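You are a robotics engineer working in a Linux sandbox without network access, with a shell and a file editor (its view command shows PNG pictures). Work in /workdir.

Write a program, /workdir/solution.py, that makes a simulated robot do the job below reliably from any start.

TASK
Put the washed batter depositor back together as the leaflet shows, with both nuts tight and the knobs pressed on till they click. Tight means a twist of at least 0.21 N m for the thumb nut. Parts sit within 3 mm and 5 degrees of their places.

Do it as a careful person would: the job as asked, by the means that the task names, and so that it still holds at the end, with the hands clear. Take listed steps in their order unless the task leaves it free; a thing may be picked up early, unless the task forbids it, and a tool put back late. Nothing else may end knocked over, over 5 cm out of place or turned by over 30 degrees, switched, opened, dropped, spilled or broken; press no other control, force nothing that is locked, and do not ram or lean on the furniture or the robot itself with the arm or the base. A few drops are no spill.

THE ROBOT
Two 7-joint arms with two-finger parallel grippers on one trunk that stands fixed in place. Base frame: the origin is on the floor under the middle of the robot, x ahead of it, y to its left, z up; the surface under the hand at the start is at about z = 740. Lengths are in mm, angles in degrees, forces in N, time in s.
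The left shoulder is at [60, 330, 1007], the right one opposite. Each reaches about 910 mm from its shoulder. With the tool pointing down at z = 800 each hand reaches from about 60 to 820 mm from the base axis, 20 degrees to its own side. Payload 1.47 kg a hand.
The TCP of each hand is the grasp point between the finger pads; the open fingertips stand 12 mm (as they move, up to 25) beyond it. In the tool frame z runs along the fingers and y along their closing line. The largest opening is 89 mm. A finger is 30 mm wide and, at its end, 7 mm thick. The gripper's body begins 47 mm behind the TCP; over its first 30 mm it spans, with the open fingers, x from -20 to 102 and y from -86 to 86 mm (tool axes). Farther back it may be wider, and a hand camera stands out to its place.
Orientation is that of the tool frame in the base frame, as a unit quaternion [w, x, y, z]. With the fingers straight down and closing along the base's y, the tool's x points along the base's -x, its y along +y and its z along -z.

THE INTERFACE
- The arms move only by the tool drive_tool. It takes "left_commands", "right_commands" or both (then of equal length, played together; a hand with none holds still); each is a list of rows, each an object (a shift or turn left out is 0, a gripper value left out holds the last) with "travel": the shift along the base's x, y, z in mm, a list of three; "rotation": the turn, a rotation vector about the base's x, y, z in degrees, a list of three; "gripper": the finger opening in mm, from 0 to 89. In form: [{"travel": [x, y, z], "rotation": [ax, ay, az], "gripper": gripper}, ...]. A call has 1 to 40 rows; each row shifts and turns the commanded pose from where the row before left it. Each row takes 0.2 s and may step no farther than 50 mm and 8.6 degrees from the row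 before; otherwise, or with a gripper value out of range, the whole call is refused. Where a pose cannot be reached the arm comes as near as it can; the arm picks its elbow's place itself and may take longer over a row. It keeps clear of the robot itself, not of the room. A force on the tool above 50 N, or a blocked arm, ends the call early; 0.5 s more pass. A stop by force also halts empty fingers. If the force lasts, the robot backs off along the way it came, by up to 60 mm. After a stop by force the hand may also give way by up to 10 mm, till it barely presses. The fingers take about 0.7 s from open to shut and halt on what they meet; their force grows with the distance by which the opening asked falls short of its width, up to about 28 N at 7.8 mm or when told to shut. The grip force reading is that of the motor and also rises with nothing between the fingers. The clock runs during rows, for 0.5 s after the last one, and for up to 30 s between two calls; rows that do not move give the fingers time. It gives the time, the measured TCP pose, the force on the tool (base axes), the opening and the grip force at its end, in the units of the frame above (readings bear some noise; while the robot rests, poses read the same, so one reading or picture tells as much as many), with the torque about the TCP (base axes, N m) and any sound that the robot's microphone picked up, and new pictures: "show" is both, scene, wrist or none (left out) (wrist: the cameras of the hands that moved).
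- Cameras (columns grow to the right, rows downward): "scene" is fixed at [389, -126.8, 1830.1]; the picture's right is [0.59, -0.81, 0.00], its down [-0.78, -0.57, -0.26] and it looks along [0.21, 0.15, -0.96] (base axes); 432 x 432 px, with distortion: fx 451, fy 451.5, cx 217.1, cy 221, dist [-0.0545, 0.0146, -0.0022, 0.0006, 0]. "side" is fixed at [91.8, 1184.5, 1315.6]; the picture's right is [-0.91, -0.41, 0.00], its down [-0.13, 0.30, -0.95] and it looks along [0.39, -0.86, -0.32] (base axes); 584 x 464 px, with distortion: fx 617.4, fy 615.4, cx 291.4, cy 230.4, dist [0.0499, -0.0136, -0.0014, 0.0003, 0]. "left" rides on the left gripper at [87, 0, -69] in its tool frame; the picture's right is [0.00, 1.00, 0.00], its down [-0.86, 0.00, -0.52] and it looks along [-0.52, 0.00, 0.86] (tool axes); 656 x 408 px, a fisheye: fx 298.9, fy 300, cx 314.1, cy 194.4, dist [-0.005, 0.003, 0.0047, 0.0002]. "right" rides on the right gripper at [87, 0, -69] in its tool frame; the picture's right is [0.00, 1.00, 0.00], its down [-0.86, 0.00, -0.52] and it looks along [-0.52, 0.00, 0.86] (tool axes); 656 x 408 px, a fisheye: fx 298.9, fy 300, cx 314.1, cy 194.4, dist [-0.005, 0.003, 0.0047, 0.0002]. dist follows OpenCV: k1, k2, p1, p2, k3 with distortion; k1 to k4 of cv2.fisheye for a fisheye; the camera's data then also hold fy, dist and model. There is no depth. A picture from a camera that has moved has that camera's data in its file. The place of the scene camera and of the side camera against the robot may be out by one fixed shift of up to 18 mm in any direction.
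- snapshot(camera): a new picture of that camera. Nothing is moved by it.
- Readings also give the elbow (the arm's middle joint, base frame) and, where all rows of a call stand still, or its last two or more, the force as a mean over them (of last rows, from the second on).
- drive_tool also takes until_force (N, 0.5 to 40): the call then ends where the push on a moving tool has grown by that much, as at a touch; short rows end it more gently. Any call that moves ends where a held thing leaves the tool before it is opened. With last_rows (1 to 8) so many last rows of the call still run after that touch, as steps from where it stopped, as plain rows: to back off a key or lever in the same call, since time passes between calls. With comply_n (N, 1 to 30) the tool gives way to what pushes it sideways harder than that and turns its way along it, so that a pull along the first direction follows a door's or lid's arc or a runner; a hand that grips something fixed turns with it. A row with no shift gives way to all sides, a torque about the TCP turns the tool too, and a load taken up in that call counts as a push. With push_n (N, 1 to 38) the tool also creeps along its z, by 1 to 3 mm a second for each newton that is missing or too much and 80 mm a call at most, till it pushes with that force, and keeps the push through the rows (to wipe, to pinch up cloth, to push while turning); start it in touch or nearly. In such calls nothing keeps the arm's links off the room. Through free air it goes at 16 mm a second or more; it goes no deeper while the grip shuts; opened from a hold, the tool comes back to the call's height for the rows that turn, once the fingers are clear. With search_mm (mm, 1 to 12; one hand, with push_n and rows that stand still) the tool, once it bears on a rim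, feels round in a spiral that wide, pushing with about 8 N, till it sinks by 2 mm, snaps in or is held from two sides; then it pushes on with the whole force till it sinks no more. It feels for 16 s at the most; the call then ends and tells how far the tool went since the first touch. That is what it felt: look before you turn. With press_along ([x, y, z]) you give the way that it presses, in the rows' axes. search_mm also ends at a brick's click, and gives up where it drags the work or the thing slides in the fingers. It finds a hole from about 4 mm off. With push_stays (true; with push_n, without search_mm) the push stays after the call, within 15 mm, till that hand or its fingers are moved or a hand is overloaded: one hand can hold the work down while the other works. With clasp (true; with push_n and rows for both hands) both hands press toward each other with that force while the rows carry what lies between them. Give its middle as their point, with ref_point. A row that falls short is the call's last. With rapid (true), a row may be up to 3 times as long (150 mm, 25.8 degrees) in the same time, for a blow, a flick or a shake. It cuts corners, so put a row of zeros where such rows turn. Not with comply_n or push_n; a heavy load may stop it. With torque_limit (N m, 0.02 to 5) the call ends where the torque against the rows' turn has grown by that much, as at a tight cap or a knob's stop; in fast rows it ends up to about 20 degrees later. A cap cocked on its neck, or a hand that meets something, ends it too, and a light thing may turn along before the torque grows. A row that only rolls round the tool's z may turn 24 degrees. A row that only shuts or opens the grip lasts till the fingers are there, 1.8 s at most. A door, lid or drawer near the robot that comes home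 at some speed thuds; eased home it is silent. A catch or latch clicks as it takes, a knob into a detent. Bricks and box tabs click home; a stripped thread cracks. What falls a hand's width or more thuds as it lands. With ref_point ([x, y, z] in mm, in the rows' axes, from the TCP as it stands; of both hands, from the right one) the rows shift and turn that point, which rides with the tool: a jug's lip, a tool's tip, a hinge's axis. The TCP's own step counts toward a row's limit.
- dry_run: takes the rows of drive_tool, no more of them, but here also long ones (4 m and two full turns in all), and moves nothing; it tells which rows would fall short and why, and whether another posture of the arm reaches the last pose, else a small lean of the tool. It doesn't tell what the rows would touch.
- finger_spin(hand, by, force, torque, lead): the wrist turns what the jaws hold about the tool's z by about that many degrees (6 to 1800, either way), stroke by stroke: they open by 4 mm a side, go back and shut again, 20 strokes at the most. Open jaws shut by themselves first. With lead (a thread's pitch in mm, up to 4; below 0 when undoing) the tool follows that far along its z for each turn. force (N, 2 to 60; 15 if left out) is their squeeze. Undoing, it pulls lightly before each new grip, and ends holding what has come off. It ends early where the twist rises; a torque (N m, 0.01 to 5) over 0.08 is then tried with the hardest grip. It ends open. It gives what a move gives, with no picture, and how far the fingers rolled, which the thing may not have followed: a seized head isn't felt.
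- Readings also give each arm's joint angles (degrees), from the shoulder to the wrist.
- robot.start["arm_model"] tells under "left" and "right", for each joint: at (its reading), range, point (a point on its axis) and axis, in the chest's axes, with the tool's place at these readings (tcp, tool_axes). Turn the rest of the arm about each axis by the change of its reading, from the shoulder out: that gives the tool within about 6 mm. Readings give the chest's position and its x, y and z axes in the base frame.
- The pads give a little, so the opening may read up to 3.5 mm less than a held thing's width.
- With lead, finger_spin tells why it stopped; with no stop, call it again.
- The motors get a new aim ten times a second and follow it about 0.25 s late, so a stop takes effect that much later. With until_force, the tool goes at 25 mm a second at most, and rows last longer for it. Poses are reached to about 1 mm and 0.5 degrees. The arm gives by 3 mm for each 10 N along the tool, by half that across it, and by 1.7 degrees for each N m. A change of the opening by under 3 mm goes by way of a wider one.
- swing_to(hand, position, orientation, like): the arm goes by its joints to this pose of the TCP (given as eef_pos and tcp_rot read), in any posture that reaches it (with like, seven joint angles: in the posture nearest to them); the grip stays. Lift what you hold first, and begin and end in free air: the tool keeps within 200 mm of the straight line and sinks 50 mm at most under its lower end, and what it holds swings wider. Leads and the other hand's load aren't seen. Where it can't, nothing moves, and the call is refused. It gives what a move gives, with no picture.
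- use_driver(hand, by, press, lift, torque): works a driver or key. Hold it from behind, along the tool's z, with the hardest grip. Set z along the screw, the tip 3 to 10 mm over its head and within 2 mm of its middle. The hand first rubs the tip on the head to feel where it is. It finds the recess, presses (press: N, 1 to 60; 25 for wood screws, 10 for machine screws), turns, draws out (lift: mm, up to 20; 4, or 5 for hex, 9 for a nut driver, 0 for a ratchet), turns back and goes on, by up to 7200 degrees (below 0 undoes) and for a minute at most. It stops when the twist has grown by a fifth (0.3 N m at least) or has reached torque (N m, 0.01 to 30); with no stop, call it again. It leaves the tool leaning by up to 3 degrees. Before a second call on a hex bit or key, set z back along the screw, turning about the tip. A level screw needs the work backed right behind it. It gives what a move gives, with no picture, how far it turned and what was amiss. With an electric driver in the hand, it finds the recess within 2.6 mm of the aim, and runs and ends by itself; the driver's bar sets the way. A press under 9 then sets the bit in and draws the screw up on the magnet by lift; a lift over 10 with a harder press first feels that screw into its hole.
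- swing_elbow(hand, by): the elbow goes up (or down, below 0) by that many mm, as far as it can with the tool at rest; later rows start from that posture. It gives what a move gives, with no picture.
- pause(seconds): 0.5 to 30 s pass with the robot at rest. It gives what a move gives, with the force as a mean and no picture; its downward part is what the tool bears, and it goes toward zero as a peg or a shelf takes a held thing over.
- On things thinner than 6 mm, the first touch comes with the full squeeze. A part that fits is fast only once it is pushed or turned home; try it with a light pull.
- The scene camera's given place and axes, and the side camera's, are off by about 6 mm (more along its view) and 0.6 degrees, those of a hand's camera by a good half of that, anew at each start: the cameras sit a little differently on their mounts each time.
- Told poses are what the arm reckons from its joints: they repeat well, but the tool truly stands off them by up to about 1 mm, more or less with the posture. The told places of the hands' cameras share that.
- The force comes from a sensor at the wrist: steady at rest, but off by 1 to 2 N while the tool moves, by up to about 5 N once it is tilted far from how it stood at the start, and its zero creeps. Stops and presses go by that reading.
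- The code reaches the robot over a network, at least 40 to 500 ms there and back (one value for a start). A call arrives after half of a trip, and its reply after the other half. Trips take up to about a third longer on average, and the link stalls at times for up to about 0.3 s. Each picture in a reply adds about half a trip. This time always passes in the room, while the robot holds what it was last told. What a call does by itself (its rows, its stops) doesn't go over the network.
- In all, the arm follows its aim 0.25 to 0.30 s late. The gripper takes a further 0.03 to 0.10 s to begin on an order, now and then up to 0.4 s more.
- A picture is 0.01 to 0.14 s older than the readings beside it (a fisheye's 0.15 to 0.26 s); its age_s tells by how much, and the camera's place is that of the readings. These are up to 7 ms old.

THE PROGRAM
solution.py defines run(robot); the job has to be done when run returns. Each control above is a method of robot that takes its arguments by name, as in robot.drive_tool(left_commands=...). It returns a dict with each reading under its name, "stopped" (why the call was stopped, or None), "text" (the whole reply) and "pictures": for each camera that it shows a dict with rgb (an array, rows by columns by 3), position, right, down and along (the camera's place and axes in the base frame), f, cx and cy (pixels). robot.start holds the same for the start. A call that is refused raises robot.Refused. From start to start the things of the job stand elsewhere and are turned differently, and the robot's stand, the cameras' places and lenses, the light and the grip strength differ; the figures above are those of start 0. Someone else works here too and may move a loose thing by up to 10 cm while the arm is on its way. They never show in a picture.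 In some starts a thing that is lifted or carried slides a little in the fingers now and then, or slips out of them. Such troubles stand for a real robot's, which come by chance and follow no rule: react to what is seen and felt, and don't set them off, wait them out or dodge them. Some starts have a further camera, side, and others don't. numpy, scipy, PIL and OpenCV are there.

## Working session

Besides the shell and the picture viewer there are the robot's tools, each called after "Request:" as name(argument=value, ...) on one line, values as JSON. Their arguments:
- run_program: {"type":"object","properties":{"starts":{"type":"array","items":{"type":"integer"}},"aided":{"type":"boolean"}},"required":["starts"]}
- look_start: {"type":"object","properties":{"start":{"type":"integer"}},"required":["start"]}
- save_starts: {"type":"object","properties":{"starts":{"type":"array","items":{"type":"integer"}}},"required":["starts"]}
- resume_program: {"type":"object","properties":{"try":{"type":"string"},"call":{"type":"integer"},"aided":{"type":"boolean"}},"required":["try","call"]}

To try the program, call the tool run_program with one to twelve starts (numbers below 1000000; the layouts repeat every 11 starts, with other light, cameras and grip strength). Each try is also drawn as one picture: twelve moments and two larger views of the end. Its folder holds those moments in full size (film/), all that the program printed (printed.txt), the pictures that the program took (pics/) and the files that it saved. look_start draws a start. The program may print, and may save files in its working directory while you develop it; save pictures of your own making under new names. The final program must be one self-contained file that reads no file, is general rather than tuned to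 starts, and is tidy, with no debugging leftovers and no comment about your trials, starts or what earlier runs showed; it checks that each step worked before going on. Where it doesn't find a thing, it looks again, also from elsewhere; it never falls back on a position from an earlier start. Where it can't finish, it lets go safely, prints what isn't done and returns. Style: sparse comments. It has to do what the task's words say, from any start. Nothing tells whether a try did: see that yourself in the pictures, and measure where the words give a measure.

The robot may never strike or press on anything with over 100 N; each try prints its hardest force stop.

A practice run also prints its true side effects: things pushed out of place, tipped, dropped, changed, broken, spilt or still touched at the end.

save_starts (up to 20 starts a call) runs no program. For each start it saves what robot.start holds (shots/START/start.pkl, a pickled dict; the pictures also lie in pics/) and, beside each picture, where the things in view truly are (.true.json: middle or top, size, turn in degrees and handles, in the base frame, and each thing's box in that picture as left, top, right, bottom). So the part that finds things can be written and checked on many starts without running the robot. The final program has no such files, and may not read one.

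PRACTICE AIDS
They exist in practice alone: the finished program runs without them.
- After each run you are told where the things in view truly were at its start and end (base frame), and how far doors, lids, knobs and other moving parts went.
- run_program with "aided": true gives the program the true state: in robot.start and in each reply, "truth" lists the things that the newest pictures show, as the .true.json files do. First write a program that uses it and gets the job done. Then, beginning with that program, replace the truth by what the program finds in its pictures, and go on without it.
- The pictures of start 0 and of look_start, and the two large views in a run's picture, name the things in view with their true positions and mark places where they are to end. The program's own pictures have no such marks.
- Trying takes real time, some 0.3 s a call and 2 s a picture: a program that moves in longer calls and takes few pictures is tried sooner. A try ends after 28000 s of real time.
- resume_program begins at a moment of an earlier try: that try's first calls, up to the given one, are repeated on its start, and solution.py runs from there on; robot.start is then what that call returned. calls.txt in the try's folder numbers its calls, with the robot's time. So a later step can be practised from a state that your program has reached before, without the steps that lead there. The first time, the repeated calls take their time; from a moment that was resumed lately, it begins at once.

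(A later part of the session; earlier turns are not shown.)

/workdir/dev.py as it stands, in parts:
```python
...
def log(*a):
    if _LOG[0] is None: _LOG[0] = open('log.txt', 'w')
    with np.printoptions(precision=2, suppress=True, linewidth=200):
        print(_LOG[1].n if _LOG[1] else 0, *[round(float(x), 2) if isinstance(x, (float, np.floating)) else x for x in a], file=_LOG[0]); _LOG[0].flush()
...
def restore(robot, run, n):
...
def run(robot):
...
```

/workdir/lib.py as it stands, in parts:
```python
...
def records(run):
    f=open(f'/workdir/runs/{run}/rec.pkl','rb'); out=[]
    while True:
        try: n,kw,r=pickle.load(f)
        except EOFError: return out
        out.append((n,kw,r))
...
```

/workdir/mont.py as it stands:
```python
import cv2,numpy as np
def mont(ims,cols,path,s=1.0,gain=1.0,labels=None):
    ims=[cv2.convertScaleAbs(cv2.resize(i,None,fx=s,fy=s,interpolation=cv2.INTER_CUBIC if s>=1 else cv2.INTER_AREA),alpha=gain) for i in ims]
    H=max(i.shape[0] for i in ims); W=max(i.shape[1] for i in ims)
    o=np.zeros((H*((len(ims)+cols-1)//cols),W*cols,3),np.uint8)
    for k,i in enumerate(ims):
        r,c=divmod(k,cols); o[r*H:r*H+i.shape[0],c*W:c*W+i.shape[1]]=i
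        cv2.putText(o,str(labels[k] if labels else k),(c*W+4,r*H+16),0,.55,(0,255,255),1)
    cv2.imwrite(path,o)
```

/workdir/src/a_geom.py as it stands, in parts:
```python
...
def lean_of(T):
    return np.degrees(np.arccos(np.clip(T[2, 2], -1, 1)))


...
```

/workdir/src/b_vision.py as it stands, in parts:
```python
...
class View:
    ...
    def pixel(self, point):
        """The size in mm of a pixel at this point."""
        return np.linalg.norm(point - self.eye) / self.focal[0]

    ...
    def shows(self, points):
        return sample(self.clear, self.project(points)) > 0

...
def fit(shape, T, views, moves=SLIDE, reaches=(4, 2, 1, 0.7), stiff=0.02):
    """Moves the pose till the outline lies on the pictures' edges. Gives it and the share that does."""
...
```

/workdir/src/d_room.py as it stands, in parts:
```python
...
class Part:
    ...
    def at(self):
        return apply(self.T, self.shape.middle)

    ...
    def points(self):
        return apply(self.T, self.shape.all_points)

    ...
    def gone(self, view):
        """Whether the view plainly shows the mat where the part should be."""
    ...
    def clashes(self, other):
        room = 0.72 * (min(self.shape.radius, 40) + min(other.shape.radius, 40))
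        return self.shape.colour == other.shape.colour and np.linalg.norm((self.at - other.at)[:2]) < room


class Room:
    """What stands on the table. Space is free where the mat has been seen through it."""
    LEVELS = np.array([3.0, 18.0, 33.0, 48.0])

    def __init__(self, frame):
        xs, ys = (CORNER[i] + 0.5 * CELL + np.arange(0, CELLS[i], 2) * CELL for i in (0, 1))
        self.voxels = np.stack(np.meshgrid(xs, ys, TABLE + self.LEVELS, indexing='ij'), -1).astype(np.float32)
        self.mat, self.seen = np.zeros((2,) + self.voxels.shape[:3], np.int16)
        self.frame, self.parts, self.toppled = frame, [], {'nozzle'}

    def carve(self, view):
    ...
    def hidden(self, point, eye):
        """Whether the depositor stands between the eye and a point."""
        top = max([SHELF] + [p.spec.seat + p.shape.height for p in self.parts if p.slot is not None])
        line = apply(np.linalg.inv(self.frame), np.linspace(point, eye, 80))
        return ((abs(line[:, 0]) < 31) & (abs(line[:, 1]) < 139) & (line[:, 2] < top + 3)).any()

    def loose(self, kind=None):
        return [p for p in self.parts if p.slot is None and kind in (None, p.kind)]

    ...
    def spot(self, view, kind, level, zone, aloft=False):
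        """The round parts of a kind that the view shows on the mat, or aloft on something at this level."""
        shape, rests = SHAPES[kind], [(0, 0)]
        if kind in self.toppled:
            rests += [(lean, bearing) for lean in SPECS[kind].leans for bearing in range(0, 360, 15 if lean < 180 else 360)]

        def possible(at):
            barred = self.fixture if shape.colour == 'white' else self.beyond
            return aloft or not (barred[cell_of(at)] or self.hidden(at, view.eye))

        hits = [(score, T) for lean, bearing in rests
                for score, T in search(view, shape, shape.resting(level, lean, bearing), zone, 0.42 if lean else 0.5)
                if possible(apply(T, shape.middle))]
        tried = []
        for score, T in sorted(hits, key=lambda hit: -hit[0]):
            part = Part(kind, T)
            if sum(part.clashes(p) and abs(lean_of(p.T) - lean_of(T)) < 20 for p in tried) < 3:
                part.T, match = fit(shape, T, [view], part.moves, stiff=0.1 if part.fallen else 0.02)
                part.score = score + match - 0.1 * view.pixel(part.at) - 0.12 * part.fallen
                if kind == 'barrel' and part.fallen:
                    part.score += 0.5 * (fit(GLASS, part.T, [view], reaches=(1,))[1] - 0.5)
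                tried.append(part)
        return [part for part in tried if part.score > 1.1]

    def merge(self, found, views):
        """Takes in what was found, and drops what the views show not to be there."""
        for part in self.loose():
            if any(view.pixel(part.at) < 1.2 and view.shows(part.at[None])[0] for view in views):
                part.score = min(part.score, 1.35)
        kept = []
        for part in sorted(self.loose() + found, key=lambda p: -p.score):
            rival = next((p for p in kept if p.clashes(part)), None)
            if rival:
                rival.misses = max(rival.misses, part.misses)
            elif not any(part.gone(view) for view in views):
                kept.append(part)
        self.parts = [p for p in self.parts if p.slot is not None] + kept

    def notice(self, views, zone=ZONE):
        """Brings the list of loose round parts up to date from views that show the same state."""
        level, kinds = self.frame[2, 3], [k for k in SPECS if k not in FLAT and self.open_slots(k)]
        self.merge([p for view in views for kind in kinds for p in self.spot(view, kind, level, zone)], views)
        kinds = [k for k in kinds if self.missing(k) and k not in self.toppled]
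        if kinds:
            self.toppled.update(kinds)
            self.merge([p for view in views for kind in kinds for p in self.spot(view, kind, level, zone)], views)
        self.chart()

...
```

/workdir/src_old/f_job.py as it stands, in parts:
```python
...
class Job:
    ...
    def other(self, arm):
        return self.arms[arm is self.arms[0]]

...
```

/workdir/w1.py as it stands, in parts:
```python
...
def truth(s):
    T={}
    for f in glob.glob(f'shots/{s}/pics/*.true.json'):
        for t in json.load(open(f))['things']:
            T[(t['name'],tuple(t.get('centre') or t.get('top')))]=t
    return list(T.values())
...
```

Request:
run_program(starts=[0,1,2,3,4,5,6,7,8,9,10], aided=true)

```text
start 0: the program ran to its end; ended at 109 s after 54 calls; force stops 0; side effects: none; picture: runs/018_start0/film.png
truly, at the start (base frame, mm): nozzle middle [584.0, -50.0, 757.0], turned 10.0 degrees; seal ring middle [436.0, 208.0, 743.0], turned -164.0 degrees; barrel middle [502.0, 320.0, 772.0], turned 96.0 degrees; piston middle [505.0, 390.0, 792.0], turned -132.0 degrees; nozzle middle [537.0, 155.0, 762.0], turned 76.0 degrees; seal ring middle [446.0, -207.0, 743.0], turned 72.0 degrees; barrel middle [655.0, 441.0, 772.0], turned 47.0 degrees; piston middle [612.0, 361.0, 792.0], turned 122.0 degrees; nozzle middle [598.0, 49.0, 762.0], turned 139.0 degrees; seal ring middle [589.0, -5.0, 743.0], turned 10.0 degrees; barrel middle [736.0, 363.0, 772.0], turned -138.0 degrees; piston middle [770.0, 143.0, 792.0], turned 53.0 degrees; clamp plate middle [678.0, -242.0, 760.0], turned 0.0 degrees; push bar middle [680.0, -315.0, 760.0], turned 6.0 degrees; knob middle [504.0, -138.0, 750.0], turned 168.0 degrees; knob middle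 [469.0, 96.0, 750.0], turned -28.0 degrees
truly, at the end (base frame, mm): nozzle middle [584.0, -50.0, 757.0], turned 10.0 degrees; seal ring middle [436.0, 208.0, 743.0], turned -164.0 degrees; barrel middle [502.0, 320.0, 772.0], turned 96.0 degrees; piston middle [505.0, 390.0, 792.0], turned -132.0 degrees; nozzle middle [537.0, 155.0, 762.0], turned 76.0 degrees; seal ring middle [446.0, -207.0, 743.0], turned 72.0 degrees; barrel middle [655.0, 441.0, 772.0], turned 47.0 degrees; piston middle [612.0, 361.0, 792.0], turned 122.0 degrees; nozzle middle [598.0, 49.0, 762.0], turned 139.0 degrees; seal ring middle [589.0, -5.0, 743.0], turned 10.0 degrees; barrel middle [736.0, 363.0, 772.0], turned -138.0 degrees; piston middle [770.0, 143.0, 792.0], turned 53.0 degrees; clamp plate middle [678.0, -242.0, 760.0], turned 0.0 degrees; push bar middle [680.0, -315.0, 760.0], turned 6.0 degrees; knob middle [504.0, -138.0, 750.0], turned 168.0 degrees; knob middle [469.0, 96.0, 750.0], turned -28.0 degrees

start 1: the program ran to its end; ended at 109 s after 54 calls; force stops 0; side effects: none; picture: runs/018_start1/film.png
truly, at the start (base frame, mm): nozzle middle [736.0, 509.0, 762.0], turned -55.0 degrees; seal ring middle [422.0, 70.0, 743.0], turned -41.0 degrees; barrel middle [808.0, 253.0, 772.0], turned -72.0 degrees; piston middle [514.0, 345.0, 792.0], turned -22.0 degrees; nozzle middle [557.0, 172.0, 762.0], turned -91.0 degrees; seal ring middle [614.0, 169.0, 743.0], turned 118.0 degrees; barrel middle [595.0, 559.0, 772.0], turned 148.0 degrees; piston middle [601.0, 452.0, 792.0], turned 102.0 degrees; nozzle middle [572.0, 243.0, 762.0], turned 39.0 degrees; seal ring middle [576.0, 288.0, 743.0], turned -164.0 degrees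; barrel middle [449.0, 294.0, 772.0], turned 9.0 degrees; piston middle [445.0, 500.0, 792.0], turned -28.0 degrees; clamp plate middle [678.0, -142.0, 760.0], turned 0.0 degrees; push bar middle [660.0, -212.0, 760.0], turned 6.0 degrees; knob middle [593.0, 104.0, 750.0], turned -117.0 degrees; knob middle [542.0, -7.0, 750.0], turned -172.0 degrees
truly, at the end (base frame, mm): nozzle middle [736.0, 509.0, 762.0], turned -55.0 degrees; seal ring middle [422.0, 70.0, 743.0], turned -41.0 degrees; barrel middle [808.0, 253.0, 772.0], turned -72.0 degrees; piston middle [514.0, 345.0, 792.0], turned -22.0 degrees; nozzle middle [557.0, 172.0, 762.0], turned -91.0 degrees; seal ring middle [614.0, 169.0, 743.0], turned 118.0 degrees; barrel middle [595.0, 559.0, 772.0], turned 148.0 degrees; piston middle [601.0, 452.0, 792.0], turned 102.0 degrees; nozzle middle [572.0, 243.0, 762.0], turned 39.0 degrees; seal ring middle [576.0, 288.0, 743.0], turned -164.0 degrees; barrel middle [449.0, 294.0, 772.0], turned 9.0 degrees; piston middle [445.0, 500.0, 792.0], turned -28.0 degrees; clamp plate middle [678.0, -142.0, 760.0], turned 0.0 degrees; push bar middle [660.0, -212.0, 760.0], turned 6.0 degrees; knob middle [593.0, 104.0, 750.0], turned -117.0 degrees; knob middle [542.0, -7.0, 750.0], turned -172.0 degrees

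start 2: the program ran to its end; ended at 125 s after 53 calls; force stops 0; side effects: none; picture: runs/018_start2/film.png
truly, at the start (base frame, mm): nozzle middle [753.0, 189.0, 762.0], turned 102.0 degrees; seal ring middle [378.0, 209.0, 743.0], turned -127.0 degrees; barrel middle [698.0, 383.0, 772.0], turned -135.0 degrees; piston middle [549.0, 554.0, 792.0], turned 26.0 degrees; nozzle middle [783.0, 89.0, 762.0], turned -153.0 degrees; seal ring middle [498.0, -107.0, 743.0], turned 9.0 degrees; barrel middle [547.0, 385.0, 772.0], turned -9.0 degrees; piston middle [530.0, 485.0, 792.0], turned -10.0 degrees; nozzle middle [663.0, 471.0, 762.0], turned 110.0 degrees; seal ring middle [580.0, -43.0, 743.0], turned -78.0 degrees; barrel middle [564.0, 197.0, 772.0], turned 93.0 degrees; piston middle [805.0, 357.0, 792.0], turned 85.0 degrees; clamp plate middle [678.0, -192.0, 760.0], turned 0.0 degrees; push bar middle [661.0, -259.0, 760.0], turned 3.0 degrees; knob middle [603.0, 102.0, 750.0], turned 70.0 degrees; knob middle [538.0, -301.0, 750.0], turned 52.0 degrees
truly, at the end (base frame, mm): nozzle middle [753.0, 189.0, 762.0], turned 102.0 degrees; seal ring middle [378.0, 209.0, 743.0], turned -127.0 degrees; barrel middle [698.0, 383.0, 772.0], turned -135.0 degrees; piston middle [549.0, 554.0, 792.0], turned 26.0 degrees; nozzle middle [783.0, 89.0, 762.0], turned -153.0 degrees; seal ring middle [498.0, -107.0, 743.0], turned 9.0 degrees; barrel middle [547.0, 385.0, 772.0], turned -9.0 degrees; piston middle [530.0, 485.0, 792.0], turned -10.0 degrees; nozzle middle [663.0, 471.0, 762.0], turned 110.0 degrees; seal ring middle [580.0, -43.0, 743.0], turned -78.0 degrees; barrel middle [564.0, 197.0, 772.0], turned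 93.0 degrees; piston middle [805.0, 357.0, 792.0], turned 85.0 degrees; clamp plate middle [678.0, -192.0, 760.0], turned 0.0 degrees; push bar middle [661.0, -259.0, 760.0], turned 3.0 degrees; knob middle [603.0, 102.0, 750.0], turned 70.0 degrees; knob middle [538.0, -301.0, 750.0], turned 52.0 degrees

start 3: the program ran to its end; ended at 120 s after 60 calls; force stops 0; side effects: none; picture: runs/018_start3/film.png
truly, at the start (base frame, mm): nozzle middle [578.0, -95.0, 768.0], turned 97.0 degrees; seal ring middle [513.0, -103.0, 743.0], turned 115.0 degrees; barrel middle [683.0, 338.0, 772.0], turned 109.0 degrees; piston middle [417.0, -39.0, 792.0], turned -129.0 degrees; nozzle middle [795.0, 53.0, 762.0], turned -32.0 degrees; seal ring middle [508.0, -405.0, 743.0], turned 140.0 degrees; barrel middle [620.0, 202.0, 772.0], turned 176.0 degrees; piston middle [402.0, 183.0, 792.0], turned 89.0 degrees; nozzle middle [747.0, 218.0, 762.0], turned 160.0 degrees; seal ring middle [593.0, -101.0, 743.0], turned 180.0 degrees; barrel middle [475.0, 115.0, 772.0], turned 138.0 degrees; piston middle [860.0, 248.0, 792.0], turned 113.0 degrees; clamp plate middle [678.0, -392.0, 760.0], turned 0.0 degrees; push bar middle [654.0, -462.0, 760.0], turned 7.0 degrees; knob middle [568.0, 13.0, 750.0], turned -173.0 degrees; knob middle [588.0, -316.0, 750.0], turned -19.0 degrees
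truly, at the end (base frame, mm): nozzle middle [578.0, -95.0, 768.0], turned 97.0 degrees; seal ring middle [513.0, -103.0, 743.0], turned 115.0 degrees; barrel middle [683.0, 338.0, 772.0], turned 109.0 degrees; piston middle [417.0, -39.0, 792.0], turned -129.0 degrees; nozzle middle [795.0, 53.0, 762.0], turned -32.0 degrees; seal ring middle [508.0, -405.0, 743.0], turned 140.0 degrees; barrel middle [620.0, 202.0, 772.0], turned 176.0 degrees; piston middle [402.0, 183.0, 792.0], turned 89.0 degrees; nozzle middle [747.0, 218.0, 762.0], turned 160.0 degrees; seal ring middle [593.0, -101.0, 743.0], turned 180.0 degrees; barrel middle [475.0, 115.0, 772.0], turned 138.0 degrees; piston middle [860.0, 248.0, 792.0], turned 113.0 degrees; clamp plate middle [678.0, -392.0, 760.0], turned 0.0 degrees; push bar middle [654.0, -462.0, 760.0], turned 7.0 degrees; knob middle [568.0, 13.0, 750.0], turned -173.0 degrees; knob middle [588.0, -316.0, 750.0], turned -19.0 degrees

start 4: the program ran to its end; ended at 105 s after 53 calls; force stops 0; side effects: none; picture: runs/018_start4/film.png
truly, at the start (base frame, mm): nozzle middle [486.0, 3.0, 762.0], turned 80.0 degrees; seal ring middle [491.0, -183.0, 743.0], turned -8.0 degrees; barrel middle [506.0, 99.0, 772.0], turned -45.0 degrees; piston middle [809.0, 269.0, 792.0], turned -174.0 degrees; nozzle middle [526.0, 338.0, 762.0], turned 178.0 degrees; seal ring middle [464.0, 181.0, 743.0], turned 2.0 degrees; barrel middle [737.0, 316.0, 772.0], turned 157.0 degrees; piston middle [732.0, 397.0, 792.0], turned -72.0 degrees; nozzle middle [735.0, 119.0, 762.0], turned -141.0 degrees; seal ring middle [437.0, 254.0, 743.0], turned -102.0 degrees; barrel middle [628.0, 304.0, 772.0], turned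 -91.0 degrees; piston middle [523.0, 402.0, 792.0], turned -2.0 degrees; clamp plate middle [678.0, -292.0, 760.0], turned 0.0 degrees; push bar middle [702.0, -358.0, 760.0], turned 2.0 degrees; knob middle [634.0, -206.0, 750.0], turned 84.0 degrees; knob middle [777.0, -149.0, 750.0], turned 52.0 degrees
truly, at the end (base frame, mm): nozzle middle [486.0, 3.0, 762.0], turned 80.0 degrees; seal ring middle [491.0, -183.0, 743.0], turned -8.0 degrees; barrel middle [506.0, 99.0, 772.0], turned -45.0 degrees; piston middle [809.0, 269.0, 792.0], turned -174.0 degrees; nozzle middle [526.0, 338.0, 762.0], turned 178.0 degrees; seal ring middle [464.0, 181.0, 743.0], turned 2.0 degrees; barrel middle [737.0, 316.0, 772.0], turned 157.0 degrees; piston middle [732.0, 397.0, 792.0], turned -72.0 degrees; nozzle middle [735.0, 119.0, 762.0], turned -141.0 degrees; seal ring middle [437.0, 254.0, 743.0], turned -102.0 degrees; barrel middle [628.0, 304.0, 772.0], turned -91.0 degrees; piston middle [523.0, 402.0, 792.0], turned -2.0 degrees; clamp plate middle [678.0, -292.0, 760.0], turned 0.0 degrees; push bar middle [702.0, -358.0, 760.0], turned 2.0 degrees; knob middle [634.0, -206.0, 750.0], turned 84.0 degrees; knob middle [777.0, -149.0, 750.0], turned 52.0 degrees

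start 5: the program ran to its end; ended at 113 s after 54 calls; force stops 0; side effects: none; picture: runs/018_start5/film.png
truly, at the start (base frame, mm): nozzle middle [615.0, 232.0, 762.0], turned 73.0 degrees; seal ring middle [788.0, 28.0, 743.0], turned -160.0 degrees; barrel middle [536.0, 135.0, 772.0], turned 66.0 degrees; piston middle [446.0, 245.0, 792.0], turned 101.0 degrees; nozzle middle [761.0, 104.0, 762.0], turned -167.0 degrees; seal ring middle [777.0, 265.0, 743.0], turned 145.0 degrees; barrel middle [537.0, 254.0, 772.0], turned 84.0 degrees; piston middle [651.0, 478.0, 792.0], turned -56.0 degrees; nozzle middle [754.0, 251.0, 762.0], turned 139.0 degrees; seal ring middle [568.0, 421.0, 743.0], turned -85.0 degrees; barrel middle [664.0, 616.0, 772.0], turned 91.0 degrees; piston middle [822.0, 411.0, 792.0], turned -31.0 degrees; clamp plate middle [678.0, -142.0, 760.0], turned 0.0 degrees; push bar middle [658.0, -207.0, 760.0], turned 1.0 degrees; knob middle [449.0, 149.0, 750.0], turned 175.0 degrees; knob middle [598.0, -64.0, 750.0], turned -50.0 degrees
truly, at the end (base frame, mm): nozzle middle [615.0, 232.0, 762.0], turned 73.0 degrees; seal ring middle [788.0, 28.0, 743.0], turned -160.0 degrees; barrel middle [536.0, 135.0, 772.0], turned 66.0 degrees; piston middle [446.0, 245.0, 792.0], turned 101.0 degrees; nozzle middle [761.0, 104.0, 762.0], turned -167.0 degrees; seal ring middle [777.0, 265.0, 743.0], turned 145.0 degrees; barrel middle [537.0, 254.0, 772.0], turned 84.0 degrees; piston middle [651.0, 478.0, 792.0], turned -56.0 degrees; nozzle middle [754.0, 251.0, 762.0], turned 139.0 degrees; seal ring middle [568.0, 421.0, 743.0], turned -85.0 degrees; barrel middle [664.0, 616.0, 772.0], turned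 91.0 degrees; piston middle [822.0, 411.0, 792.0], turned -31.0 degrees; clamp plate middle [678.0, -142.0, 760.0], turned 0.0 degrees; push bar middle [658.0, -207.0, 760.0], turned 1.0 degrees; knob middle [449.0, 149.0, 750.0], turned 175.0 degrees; knob middle [598.0, -64.0, 750.0], turned -50.0 degrees

start 6: the program ran to its end; ended at 106 s after 54 calls; force stops 0; side effects: none; picture: runs/018_start6/film.png
truly, at the start (base frame, mm): nozzle middle [476.0, 123.0, 762.0], turned 135.0 degrees; seal ring middle [742.0, -88.0, 743.0], turned 90.0 degrees; barrel middle [775.0, 325.0, 772.0], turned 118.0 degrees; piston middle [695.0, 330.0, 792.0], turned -175.0 degrees; nozzle middle [566.0, -18.0, 762.0], turned 59.0 degrees; seal ring middle [583.0, 288.0, 743.0], turned 72.0 degrees; barrel middle [700.0, 395.0, 772.0], turned 99.0 degrees; piston middle [613.0, 482.0, 792.0], turned 148.0 degrees; nozzle middle [627.0, 360.0, 762.0], turned 111.0 degrees; seal ring middle [516.0, 225.0, 743.0], turned 89.0 degrees; barrel middle [835.0, 187.0, 772.0], turned -159.0 degrees; piston middle [481.0, 296.0, 792.0], turned 116.0 degrees; clamp plate middle [678.0, -292.0, 760.0], turned 0.0 degrees; push bar middle [678.0, -358.0, 760.0], turned -2.0 degrees; knob middle [778.0, -217.0, 750.0], turned 29.0 degrees; knob middle [828.0, -131.0, 750.0], turned -141.0 degrees
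truly, at the end (base frame, mm): nozzle middle [476.0, 123.0, 762.0], turned 135.0 degrees; seal ring middle [742.0, -88.0, 743.0], turned 90.0 degrees; barrel middle [775.0, 325.0, 772.0], turned 118.0 degrees; piston middle [695.0, 330.0, 792.0], turned -175.0 degrees; nozzle middle [566.0, -18.0, 762.0], turned 59.0 degrees; seal ring middle [583.0, 288.0, 743.0], turned 72.0 degrees; barrel middle [700.0, 395.0, 772.0], turned 99.0 degrees; piston middle [613.0, 482.0, 792.0], turned 148.0 degrees; nozzle middle [627.0, 360.0, 762.0], turned 111.0 degrees; seal ring middle [516.0, 225.0, 743.0], turned 89.0 degrees; barrel middle [835.0, 187.0, 772.0], turned -159.0 degrees; piston middle [481.0, 296.0, 792.0], turned 116.0 degrees; clamp plate middle [678.0, -292.0, 760.0], turned 0.0 degrees; push bar middle [678.0, -358.0, 760.0], turned -2.0 degrees; knob middle [778.0, -217.0, 750.0], turned 29.0 degrees; knob middle [828.0, -131.0, 750.0], turned -141.0 degrees

start 7: the program ran to its end; ended at 109 s after 54 calls; force stops 0; side effects: none; picture: runs/018_start7/film.png
truly, at the start (base frame, mm): nozzle middle [454.0, 30.0, 762.0], turned 110.0 degrees; seal ring middle [541.0, -89.0, 743.0], turned 19.0 degrees; barrel middle [520.0, 174.0, 772.0], turned 133.0 degrees; piston middle [564.0, 540.0, 792.0], turned 38.0 degrees; nozzle middle [599.0, 431.0, 762.0], turned 138.0 degrees; seal ring middle [584.0, 56.0, 743.0], turned 72.0 degrees; barrel middle [387.0, 133.0, 772.0], turned 26.0 degrees; piston middle [782.0, 203.0, 792.0], turned 133.0 degrees; nozzle middle [740.0, 74.0, 762.0], turned 152.0 degrees; seal ring middle [438.0, -134.0, 743.0], turned -40.0 degrees; barrel middle [754.0, 396.0, 772.0], turned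 -92.0 degrees; piston middle [692.0, 368.0, 792.0], turned 172.0 degrees; clamp plate middle [678.0, -192.0, 760.0], turned 0.0 degrees; push bar middle [677.0, -266.0, 760.0], turned -1.0 degrees; knob middle [791.0, -89.0, 750.0], turned -94.0 degrees; knob middle [470.0, -53.0, 750.0], turned -60.0 degrees
truly, at the end (base frame, mm): nozzle middle [454.0, 30.0, 762.0], turned 110.0 degrees; seal ring middle [541.0, -89.0, 743.0], turned 19.0 degrees; barrel middle [520.0, 174.0, 772.0], turned 133.0 degrees; piston middle [564.0, 540.0, 792.0], turned 38.0 degrees; nozzle middle [599.0, 431.0, 762.0], turned 138.0 degrees; seal ring middle [584.0, 56.0, 743.0], turned 72.0 degrees; barrel middle [387.0, 133.0, 772.0], turned 26.0 degrees; piston middle [782.0, 203.0, 792.0], turned 133.0 degrees; nozzle middle [740.0, 74.0, 762.0], turned 152.0 degrees; seal ring middle [438.0, -134.0, 743.0], turned -40.0 degrees; barrel middle [754.0, 396.0, 772.0], turned -92.0 degrees; piston middle [692.0, 368.0, 792.0], turned 172.0 degrees; clamp plate middle [678.0, -192.0, 760.0], turned 0.0 degrees; push bar middle [677.0, -266.0, 760.0], turned -1.0 degrees; knob middle [791.0, -89.0, 750.0], turned -94.0 degrees; knob middle [470.0, -53.0, 750.0], turned -60.0 degrees

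start 8: the program ran to its end; ended at 125 s after 59 calls; force stops 0; side effects: none; picture: runs/018_start8/film.png
truly, at the start (base frame, mm): nozzle middle [523.0, 453.0, 762.0], turned 56.0 degrees; seal ring middle [760.0, 232.0, 743.0], turned -130.0 degrees; barrel middle [451.0, 228.0, 772.0], turned 71.0 degrees; piston middle [785.0, 418.0, 792.0], turned -121.0 degrees; nozzle middle [596.0, 138.0, 762.0], turned 176.0 degrees; seal ring middle [557.0, 203.0, 743.0], turned 118.0 degrees; barrel middle [763.0, 152.0, 772.0], turned -159.0 degrees; piston middle [667.0, 436.0, 792.0], turned 102.0 degrees; nozzle middle [546.0, 69.0, 762.0], turned 71.0 degrees; seal ring middle [568.0, -56.0, 743.0], turned 44.0 degrees; barrel middle [492.0, 361.0, 772.0], turned 48.0 degrees; piston middle [613.0, 549.0, 792.0], turned 5.0 degrees; clamp plate middle [677.0, -197.0, 760.0], turned -1.0 degrees; push bar middle [692.0, -271.0, 760.0], turned -2.0 degrees; knob middle [738.0, -116.0, 750.0], turned 53.0 degrees; knob middle [763.0, 80.0, 750.0], turned 150.0 degrees
truly, at the end (base frame, mm): nozzle middle [523.0, 453.0, 762.0], turned 56.0 degrees; seal ring middle [760.0, 232.0, 743.0], turned -130.0 degrees; barrel middle [451.0, 228.0, 772.0], turned 71.0 degrees; piston middle [785.0, 418.0, 792.0], turned -121.0 degrees; nozzle middle [596.0, 138.0, 762.0], turned 176.0 degrees; seal ring middle [557.0, 203.0, 743.0], turned 118.0 degrees; barrel middle [763.0, 152.0, 772.0], turned -159.0 degrees; piston middle [667.0, 436.0, 792.0], turned 102.0 degrees; nozzle middle [546.0, 69.0, 762.0], turned 71.0 degrees; seal ring middle [568.0, -56.0, 743.0], turned 44.0 degrees; barrel middle [492.0, 361.0, 772.0], turned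 48.0 degrees; piston middle [613.0, 549.0, 792.0], turned 5.0 degrees; clamp plate middle [677.0, -197.0, 760.0], turned -1.0 degrees; push bar middle [692.0, -271.0, 760.0], turned -2.0 degrees; knob middle [738.0, -116.0, 750.0], turned 53.0 degrees; knob middle [763.0, 80.0, 750.0], turned 150.0 degrees

start 9: the program ran to its end; ended at 118 s after 57 calls; force stops 0; side effects: none; picture: runs/018_start9/film.png
truly, at the start (base frame, mm): nozzle middle [525.0, 83.0, 760.0], turned 42.0 degrees; seal ring middle [522.0, 366.0, 743.0], turned -40.0 degrees; barrel middle [479.0, 277.0, 772.0], turned -76.0 degrees; piston middle [761.0, 457.0, 792.0], turned 49.0 degrees; nozzle middle [536.0, 199.0, 762.0], turned 71.0 degrees; seal ring middle [784.0, 42.0, 743.0], turned 45.0 degrees; barrel middle [609.0, 536.0, 772.0], turned 141.0 degrees; piston middle [783.0, 343.0, 792.0], turned -40.0 degrees; nozzle middle [597.0, 417.0, 762.0], turned 118.0 degrees; seal ring middle [513.0, 108.0, 743.0], turned 29.0 degrees; barrel middle [685.0, 410.0, 772.0], turned -40.0 degrees; piston middle [730.0, 513.0, 792.0], turned -165.0 degrees; clamp plate middle [678.0, -192.0, 760.0], turned 0.0 degrees; push bar middle [678.0, -267.0, 760.0], turned -4.0 degrees; knob middle [588.0, 102.0, 750.0], turned 58.0 degrees; knob middle [594.0, 40.0, 750.0], turned -57.0 degrees
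truly, at the end (base frame, mm): nozzle middle [525.0, 83.0, 760.0], turned 42.0 degrees; seal ring middle [522.0, 366.0, 743.0], turned -40.0 degrees; barrel middle [479.0, 277.0, 772.0], turned -76.0 degrees; piston middle [761.0, 457.0, 792.0], turned 49.0 degrees; nozzle middle [536.0, 199.0, 762.0], turned 71.0 degrees; seal ring middle [784.0, 42.0, 743.0], turned 45.0 degrees; barrel middle [609.0, 536.0, 772.0], turned 141.0 degrees; piston middle [783.0, 343.0, 792.0], turned -40.0 degrees; nozzle middle [597.0, 417.0, 762.0], turned 118.0 degrees; seal ring middle [513.0, 108.0, 743.0], turned 29.0 degrees; barrel middle [685.0, 410.0, 772.0], turned -40.0 degrees; piston middle [730.0, 513.0, 792.0], turned -165.0 degrees; clamp plate middle [678.0, -192.0, 760.0], turned 0.0 degrees; push bar middle [678.0, -267.0, 760.0], turned -4.0 degrees; knob middle [588.0, 102.0, 750.0], turned 58.0 degrees; knob middle [594.0, 40.0, 750.0], turned -57.0 degrees

start 10: the program ran to its end; ended at 106 s after 53 calls; force stops 0; side effects: none; picture: runs/018_start10/film.png
truly, at the start (base frame, mm): nozzle middle [734.0, 143.0, 762.0], turned -152.0 degrees; seal ring middle [782.0, 38.0, 743.0], turned 134.0 degrees; barrel middle [576.0, 379.0, 772.0], turned 151.0 degrees; piston middle [423.0, 240.0, 792.0], turned 72.0 degrees; nozzle middle [581.0, 213.0, 762.0], turned -159.0 degrees; seal ring middle [390.0, 371.0, 743.0], turned -40.0 degrees; barrel middle [708.0, 458.0, 772.0], turned 124.0 degrees; piston middle [847.0, 464.0, 792.0], turned 161.0 degrees; nozzle middle [492.0, 237.0, 762.0], turned -135.0 degrees; seal ring middle [505.0, -170.0, 743.0], turned -180.0 degrees; barrel middle [827.0, 214.0, 772.0], turned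 35.0 degrees; piston middle [638.0, 499.0, 792.0], turned 82.0 degrees; clamp plate middle [678.0, -192.0, 760.0], turned 0.0 degrees; push bar middle [661.0, -268.0, 760.0], turned 7.0 degrees; knob middle [501.0, -269.0, 750.0], turned 47.0 degrees; knob middle [775.0, -95.0, 750.0], turned -142.0 degrees
truly, at the end (base frame, mm): nozzle middle [734.0, 143.0, 762.0], turned -152.0 degrees; seal ring middle [782.0, 38.0, 743.0], turned 134.0 degrees; barrel middle [576.0, 379.0, 772.0], turned 151.0 degrees; piston middle [423.0, 240.0, 792.0], turned 72.0 degrees; nozzle middle [581.0, 213.0, 762.0], turned -159.0 degrees; seal ring middle [390.0, 371.0, 743.0], turned -40.0 degrees; barrel middle [708.0, 458.0, 772.0], turned 124.0 degrees; piston middle [847.0, 464.0, 792.0], turned 161.0 degrees; nozzle middle [492.0, 237.0, 762.0], turned -135.0 degrees; seal ring middle [505.0, -170.0, 743.0], turned -180.0 degrees; barrel middle [827.0, 214.0, 772.0], turned 35.0 degrees; piston middle [638.0, 499.0, 792.0], turned 82.0 degrees; clamp plate middle [678.0, -192.0, 760.0], turned 0.0 degrees; push bar middle [661.0, -268.0, 760.0], turned 7.0 degrees; knob middle [501.0, -269.0, 750.0], turned 47.0 degrees; knob middle [775.0, -95.0, 750.0], turned -142.0 degrees
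```

```bash
cd /workdir && grep -h " cal \| frame \|Trace" runs/018*/log.txt | cut -c1-110 | awk '{printf "%s | ", $0} NR%3==0{print ""}' | cut -c1-260; cat > off.py <<'E'
from u1 import *
import types,json
from w1 import truth
G=globals()
exec(open('dev.py').read().split('def restore')[1].split('def run(')[0].join(['def restore','']),G); _pk=pickle
NAMES={'nozzle':'nozzle','seal ring':'ring','barrel':'barrel','piston':'piston','knob':'knob','clamp plate':'plate','push bar':'bar'}
class Fake:
    class Refused(Exception): pass
    def __init__(s,start): s.start=start
def load(run,n=None):
    ns=sorted(int(f.split('_')[-1][:-4]) for f in glob.glob(f'runs/{run}/state_*.pkl')); n=ns[0] if n is None else n
    R=records(run); n0=int(open(f'runs/{run}/log.txt').readline().split()[0]); n0=n0 if n0>5 else 0
    job=restore(Fake(dict(R[n-n0][2],**{k:v for k,v in R[0][2].items() if k in('arm_model',)})),run,n)
    return job
def compare(job,s):
    left=list(job.room.loose()); out=[]
    for t in truth(s):
        k=NAMES[t['name']]; c=np.array(t['centre'])
        m=[p for p in left if p.kind==k and np.linalg.norm((p.at-c)[:2])<14]
        if not m: out.append(f'MISSING {k} {c} tilt {t["tilt"]}'); continue
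        left.remove(m[0]); e=np.linalg.norm((m[0].at-c)[:2])
        if e>3.5 or abs(lean_of(m[0].T)-t['tilt'])>8 or m[0].score<1.3: out.append(f'{k} e={e:.1f} lean {lean_of(m[0].T):.0f}/{t["tilt"]} s={m[0].score:.2f}')
    out+=[f'+{p.kind} {p.at.round()[:2]} {lean_of(p.T):.0f} {p.score:.2f}' for p in left]
    return '; '.join(out)
E
cat > w3.py <<'E'
from off import *
for s in map(int,sys.argv[1:]):
    job=load(f'018_start{s}'); t=time.time(); job.room.notice(job.views); t1=time.time()-t
    print(s,round(t1),job.room.toppled,compare(job,s).replace('MISSING plate','P').replace('MISSING bar','B'),flush=True)
    pickle.dump([(p.kind,p.T,p.score) for p in job.room.parts],open(f'v/parts{s}.pkl','wb'))
E
python3 w3.py 0 1 2 3 4 5 > v/o1 & python3 w3.py 6 7 8 9 10 > v/o2; wait; cat v/o1 v/o2 | sed 's/[PB] \[[^;]*; //g'
```

```text
0 frame [(np.float64(0.56), array([674.16,  15.15])), (np.float64(0.55), array([674.16,  15.36])), (np.float64 | 28 cal [ 1.66 -2.07 -1.74] [677.27  20.37 740.39] 0.08 0.94 | 54 cal [ 3.49 -0.8  -4.77] [677.73  20.54 740.29] 0.02 0.92 | 
0 frame [(np.float64(0.67), array([675.94, 120.99])), (np.float64(0.67), array([675.47, 121.03])), (np.float64 | 26 cal [0.03 0.94 0.79] [677.65 121.19 740.33] -0.06 0.92 | 54 cal [2.99 0.35 0.59] [677.7  121.15 740.51] -0.15 0.93 | 
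0 frame [(np.float64(0.69), array([677.44,  71.19])), (np.float64(0.69), array([677.48,  71.31])), (np.float64 | 27 cal [-1.31 -2.37  2.65] [678.13  70.34 740.27] -0.09 0.93 | 53 cal [ 0.61 -2.63 -5.25] [677.77  71.86 739.54] 0.06 0.93 | 
0 frame [(np.float64(0.72), array([671.04,  66.68])), (np.float64(0.72), array([671.03,  66.68])), (np.float64 | 26 cal [ 0.49  1.61 -0.35] [676.64  70.84 739.71] 0.04 0.93 | 53 cal [ 4.86  2.11 -1.61] [676.67  70.68 740.16] 0.07 0.91 | 
0 frame [(np.float64(0.57), array([ 672.09, -129.76])), (np.float64(0.55), array([ 672.44, -129.78])), (np.flo | 30 cal [-0.43  1.14 -2.09] [ 676.72 -129.1   740.21] 0.28 0.92 | 60 cal [-1.97  0.4  -2.25] [ 677.15 -129.53  739.73] 0.21 0.92 | 
0 frame [(np.float64(0.59), array([675.76, -29.11])), (np.float64(0.5), array([675.98, -30.42])), (np.float64( | 27 cal [ 3.12 -0.64  4.96] [677.02 -29.56 739.57] 0.1 0.93 | 53 cal [-0.99  3.1  -1.45] [677.03 -29.58 740.18] 0.09 0.91 | 
0 frame [(np.float64(0.47), array([679.02, 117.49])), (np.float64(0.46), array([679.05, 117.46])), (np.float64 | 28 cal [-0.16 -0.13  7.31] [677.87 119.99 740.59] 0.08 0.9 | 54 cal [ 2.11  1.36 16.11] [677.2  120.39 739.3 ] 0.08 0.92 | 
0 frame [(np.float64(0.59), array([675.19, -33.55])), (np.float64(0.5), array([671.2 , -33.79])), (np.float64( | 28 cal [ 1.58  1.61 -5.87] [678.21 -29.52 740.44] 0.03 0.92 | 54 cal [ 2.06  1.53 -0.69] [678.44 -30.14 740.24] 0.03 0.92 | 
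0 frame [(np.float64(0.53), array([684.72,  73.68])), (np.float64(0.51), array([684.61,  73.55])), (np.float64 | 27 cal [-0.71 -0.87  6.72] [677.71  69.94 740.42] -0.05 0.94 | 54 cal [ 0.78 -3.77  8.05] [677.82  72.13 740.16] 0.2 0.93 | 
0 frame [(np.float64(0.56), array([674.1 ,  69.72])), (np.float64(0.5), array([680.58,  65.83])), (np.float64( | 32 cal [-0.89 -0.18 -0.16] [677.97  70.3  740.43] -0.05 0.93 | 59 cal [ 5.32 -1.65  1.  ] [678.21  70.07 740.15] 0.08 0.9 | 
0 frame [(np.float64(0.52), array([681.89,  72.94])), (np.float64(0.51), array([682.35,  72.72])), (np.float64 | 31 cal [-1.45 -4.24 -2.49] [678.1   70.32 740.78] -0.04 0.93 | 57 cal [ 1.38 -7.15  3.4 ] [678.    71.06 739.6 ] -0.1 0.94 | 
0 29 {'nozzle'} MISSING nozzle [537. 155. 762.] tilt 0; +nut [784. -75.] 0 1.86; +knob [521. -61.] 0 1.79; +nozzle [525. 169.] 61 1.55; +nut [ 766. -172.] 0 1.38; +nozzle [555. 151.] 64 1.34
1 27 {'nozzle'} barrel e=5.6 lean 0/0 s=1.57; piston e=4.4 lean 0/0 s=1.62; +knob [799.  -3.] 0 1.84; +nut [572.  57.] 0 1.84; +nut [794. 174.] 0 1.40
2 27 {'nozzle'} barrel e=4.1 lean 0/0 s=1.61; piston e=4.5 lean 0/0 s=1.44; +nut [532.  68.] 0 1.81; +knob [ 655. -115.] 0 1.80; +nut [569. -99.] 0 1.36
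3 26 {'nozzle'} nozzle e=4.4 lean 0/0 s=1.69; ring e=1.8 lean 0/0 s=1.23; +knob [ 427. -174.] 0 1.82; +nut [ 772. -134.] 0 1.48; +nut [ 566. -199.] 0 1.45; +nozzle [ 570. -124.] 58 1.32
4 29 {'nozzle'} MISSING nozzle [526. 338. 762.] tilt 0; +knob [ 383. -113.] 0 1.60; +nozzle [543. 347.] 66 1.53; +nut [764. -92.] 0 1.34; +nut [810. 102.] 0 1.34
5 62 {'nut', 'nozzle'} +knob [578.  -0.] 0 1.35; +nut [ 711. -283.] 0 1.27
6 28 {'nozzle'} MISSING nozzle [476. 123. 762.] tilt 0; piston e=0.7 lean 0/0 s=1.11; +knob [ 442. -226.] 0 1.72; +nozzle [461. 129.] 62 1.63; +nozzle [492. 118.] 62 1.45; +nut [ 670. -444.] 0 1.40; +nut [764.  17.] 0 1.33
7 27 {'nozzle'} +knob [ 695. -369.] 0 1.82; +nut [613.  -6.] 0 1.46; +nut [814.  82.] 0 1.19
8 28 {'nozzle'} +knob [433.  42.] 0 1.84; +nut [610.   8.] 0 1.58; +nut [797.  26.] 0 1.47
9 27 {'nozzle'} nozzle e=1.7 lean 59/72 s=1.52; barrel e=5.0 lean 0/0 s=1.56; +knob [565. -77.] 0 1.91; +nut [540.  25.] 0 1.76; +nut [ 778. -104.] 0 1.43
10 30 {'nozzle'} piston e=4.0 lean 0/0 s=1.56; knob e=4.3 lean 0/0 s=1.74; +knob [499. -34.] 0 1.80; +nut [560. 120.] 0 1.56; +nut [563. -38.] 0 1.46
```

```bash
cd /workdir && python3 - <<'E'
s=open('src/d_room.py').read()
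a=s.index("    def merge(self"); b=s.index("    def notice(self")
s=s[:a]+'''    def weigh(self, part, views):
        """Refines a find with the nearest views that show it, and rates it by how well they all agree."""
        views = [view for view in views if view.shows(part.points[::9]).mean() > 0.8 and not self.hidden(part.at, view.eye)]
        views = sorted(views, key=lambda view: view.pixel(part.at))[:4]
        if len(views) > 1:
            part.T, match = fit(part.shape, part.T, views, part.moves, (5, 2.5, 1), 0.1)
            part.score = 0.5 * part.score + match

    def merge(self, found, views):
        """Takes in what was found, and drops what the views show not to be there."""
        for part in self.loose():
            if any(view.pixel(part.at) < 1.2 and view.shows(part.at[None])[0] for view in views):
                part.score = min(part.score, 1.3)
        fresh, kept = [], []
        for part in sorted(found, key=lambda p: -p.score):
            if sum(part.clashes(p) and part.like(p) for p in fresh) < 3:
                self.weigh(part, views)
                fresh.append(part)
        for part in sorted(self.loose() + fresh, key=lambda p: -p.score):
            rival = next((p for p in kept if p.clashes(part)), None)
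            if rival:
                rival.misses = max(rival.misses, part.misses)
            elif not any(part.gone(view) for view in views):
                kept.append(part)
        self.parts = [p for p in self.parts if p.slot is not None] + kept

'''+s[b:]
s=s.replace("if sum(part.clashes(p) and abs(lean_of(p.T) - lean_of(T)) < 20 for p in tried) < 3:","if sum(part.clashes(p) and part.like(p) for p in tried) < 3:")
s=s.replace('''

class Room:''','''
    def like(self, other):
        return self.kind == other.kind and self.T[:3, 2] @ other.T[:3, 2] > 0.7


class Room:''')
open('src/d_room.py','w').write(s)
E
python3 w3.py 0 1 2 3 4 5 > v/o1 & python3 w3.py 6 7 8 9 10 > v/o2; wait; cat v/o1 v/o2 | sed 's/[PB] \[[^;]*; //g'
cat > w4.py <<'E'
from off import *
job=load(sys.argv[1]); mont([bgr(v,150) for v in job.views],4,'v/a.png',0.72)
E
python3 w4.py 018_start5
```

```text
0 36 {'nozzle'} +knob [521. -61.] 0 1.80; +nut [784. -75.] 0 1.62; +nut [ 766. -172.] 0 1.31
1 33 {'nozzle'} barrel e=7.3 lean 0/0 s=1.58; nozzle e=1.2 lean 0/0 s=1.23; piston e=4.3 lean 0/0 s=1.56; +knob [799.  -3.] 0 1.89; +nut [572.  57.] 0 1.68; +nut [794. 173.] 0 1.32
2 32 {'nozzle'} +knob [ 656. -115.] 0 1.82; +nut [532.  68.] 0 1.56; +nut [ 569. -100.] 0 1.32
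3 32 {'nozzle'} nozzle e=0.9 lean 0/0 s=1.23; barrel e=3.6 lean 0/0 s=1.42; ring e=1.4 lean 0/0 s=0.97; +knob [ 426. -174.] 0 1.87; +nut [ 566. -199.] 0 1.38; +nut [ 772. -134.] 0 1.27
4 28 {'nozzle'} nozzle e=1.0 lean 0/0 s=1.26; +knob [ 384. -113.] 0 1.66; +nut [765. -93.] 0 1.21; +nut [809. 101.] 0 1.11
5 56 {'nut', 'nozzle'} ring e=0.6 lean 0/0 s=1.04; +knob [577.   0.] 0 1.30; +nut [ 712. -283.] 0 1.12
6 33 {'nozzle'} nozzle e=12.8 lean 41/0 s=1.27; +knob [ 442. -226.] 0 1.74; +nut [ 670. -444.] 0 1.30; +nut [764.  18.] 0 1.20
7 35 {'nozzle'} nozzle e=1.4 lean 0/0 s=1.29; +knob [ 695. -369.] 0 1.67; +nut [612.  -7.] 0 1.17; +nut [814.  84.] 0 1.04
8 36 {'nozzle'} +knob [433.  42.] 0 1.75; +nut [797.  26.] 0 1.36; +nut [610.   8.] 0 1.31
9 32 {'nozzle'} barrel e=5.6 lean 0/0 s=1.64; ring e=1.1 lean 0/0 s=1.28; +knob [564. -77.] 0 1.93; +nut [540.  26.] 0 1.50; +nut [ 779. -103.] 0 1.35
10 31 {'nozzle'} piston e=4.3 lean 0/0 s=1.60; +knob [498. -34.] 0 1.86; +nut [564. -38.] 0 1.35; +nut [560. 122.] 0 1.31
```

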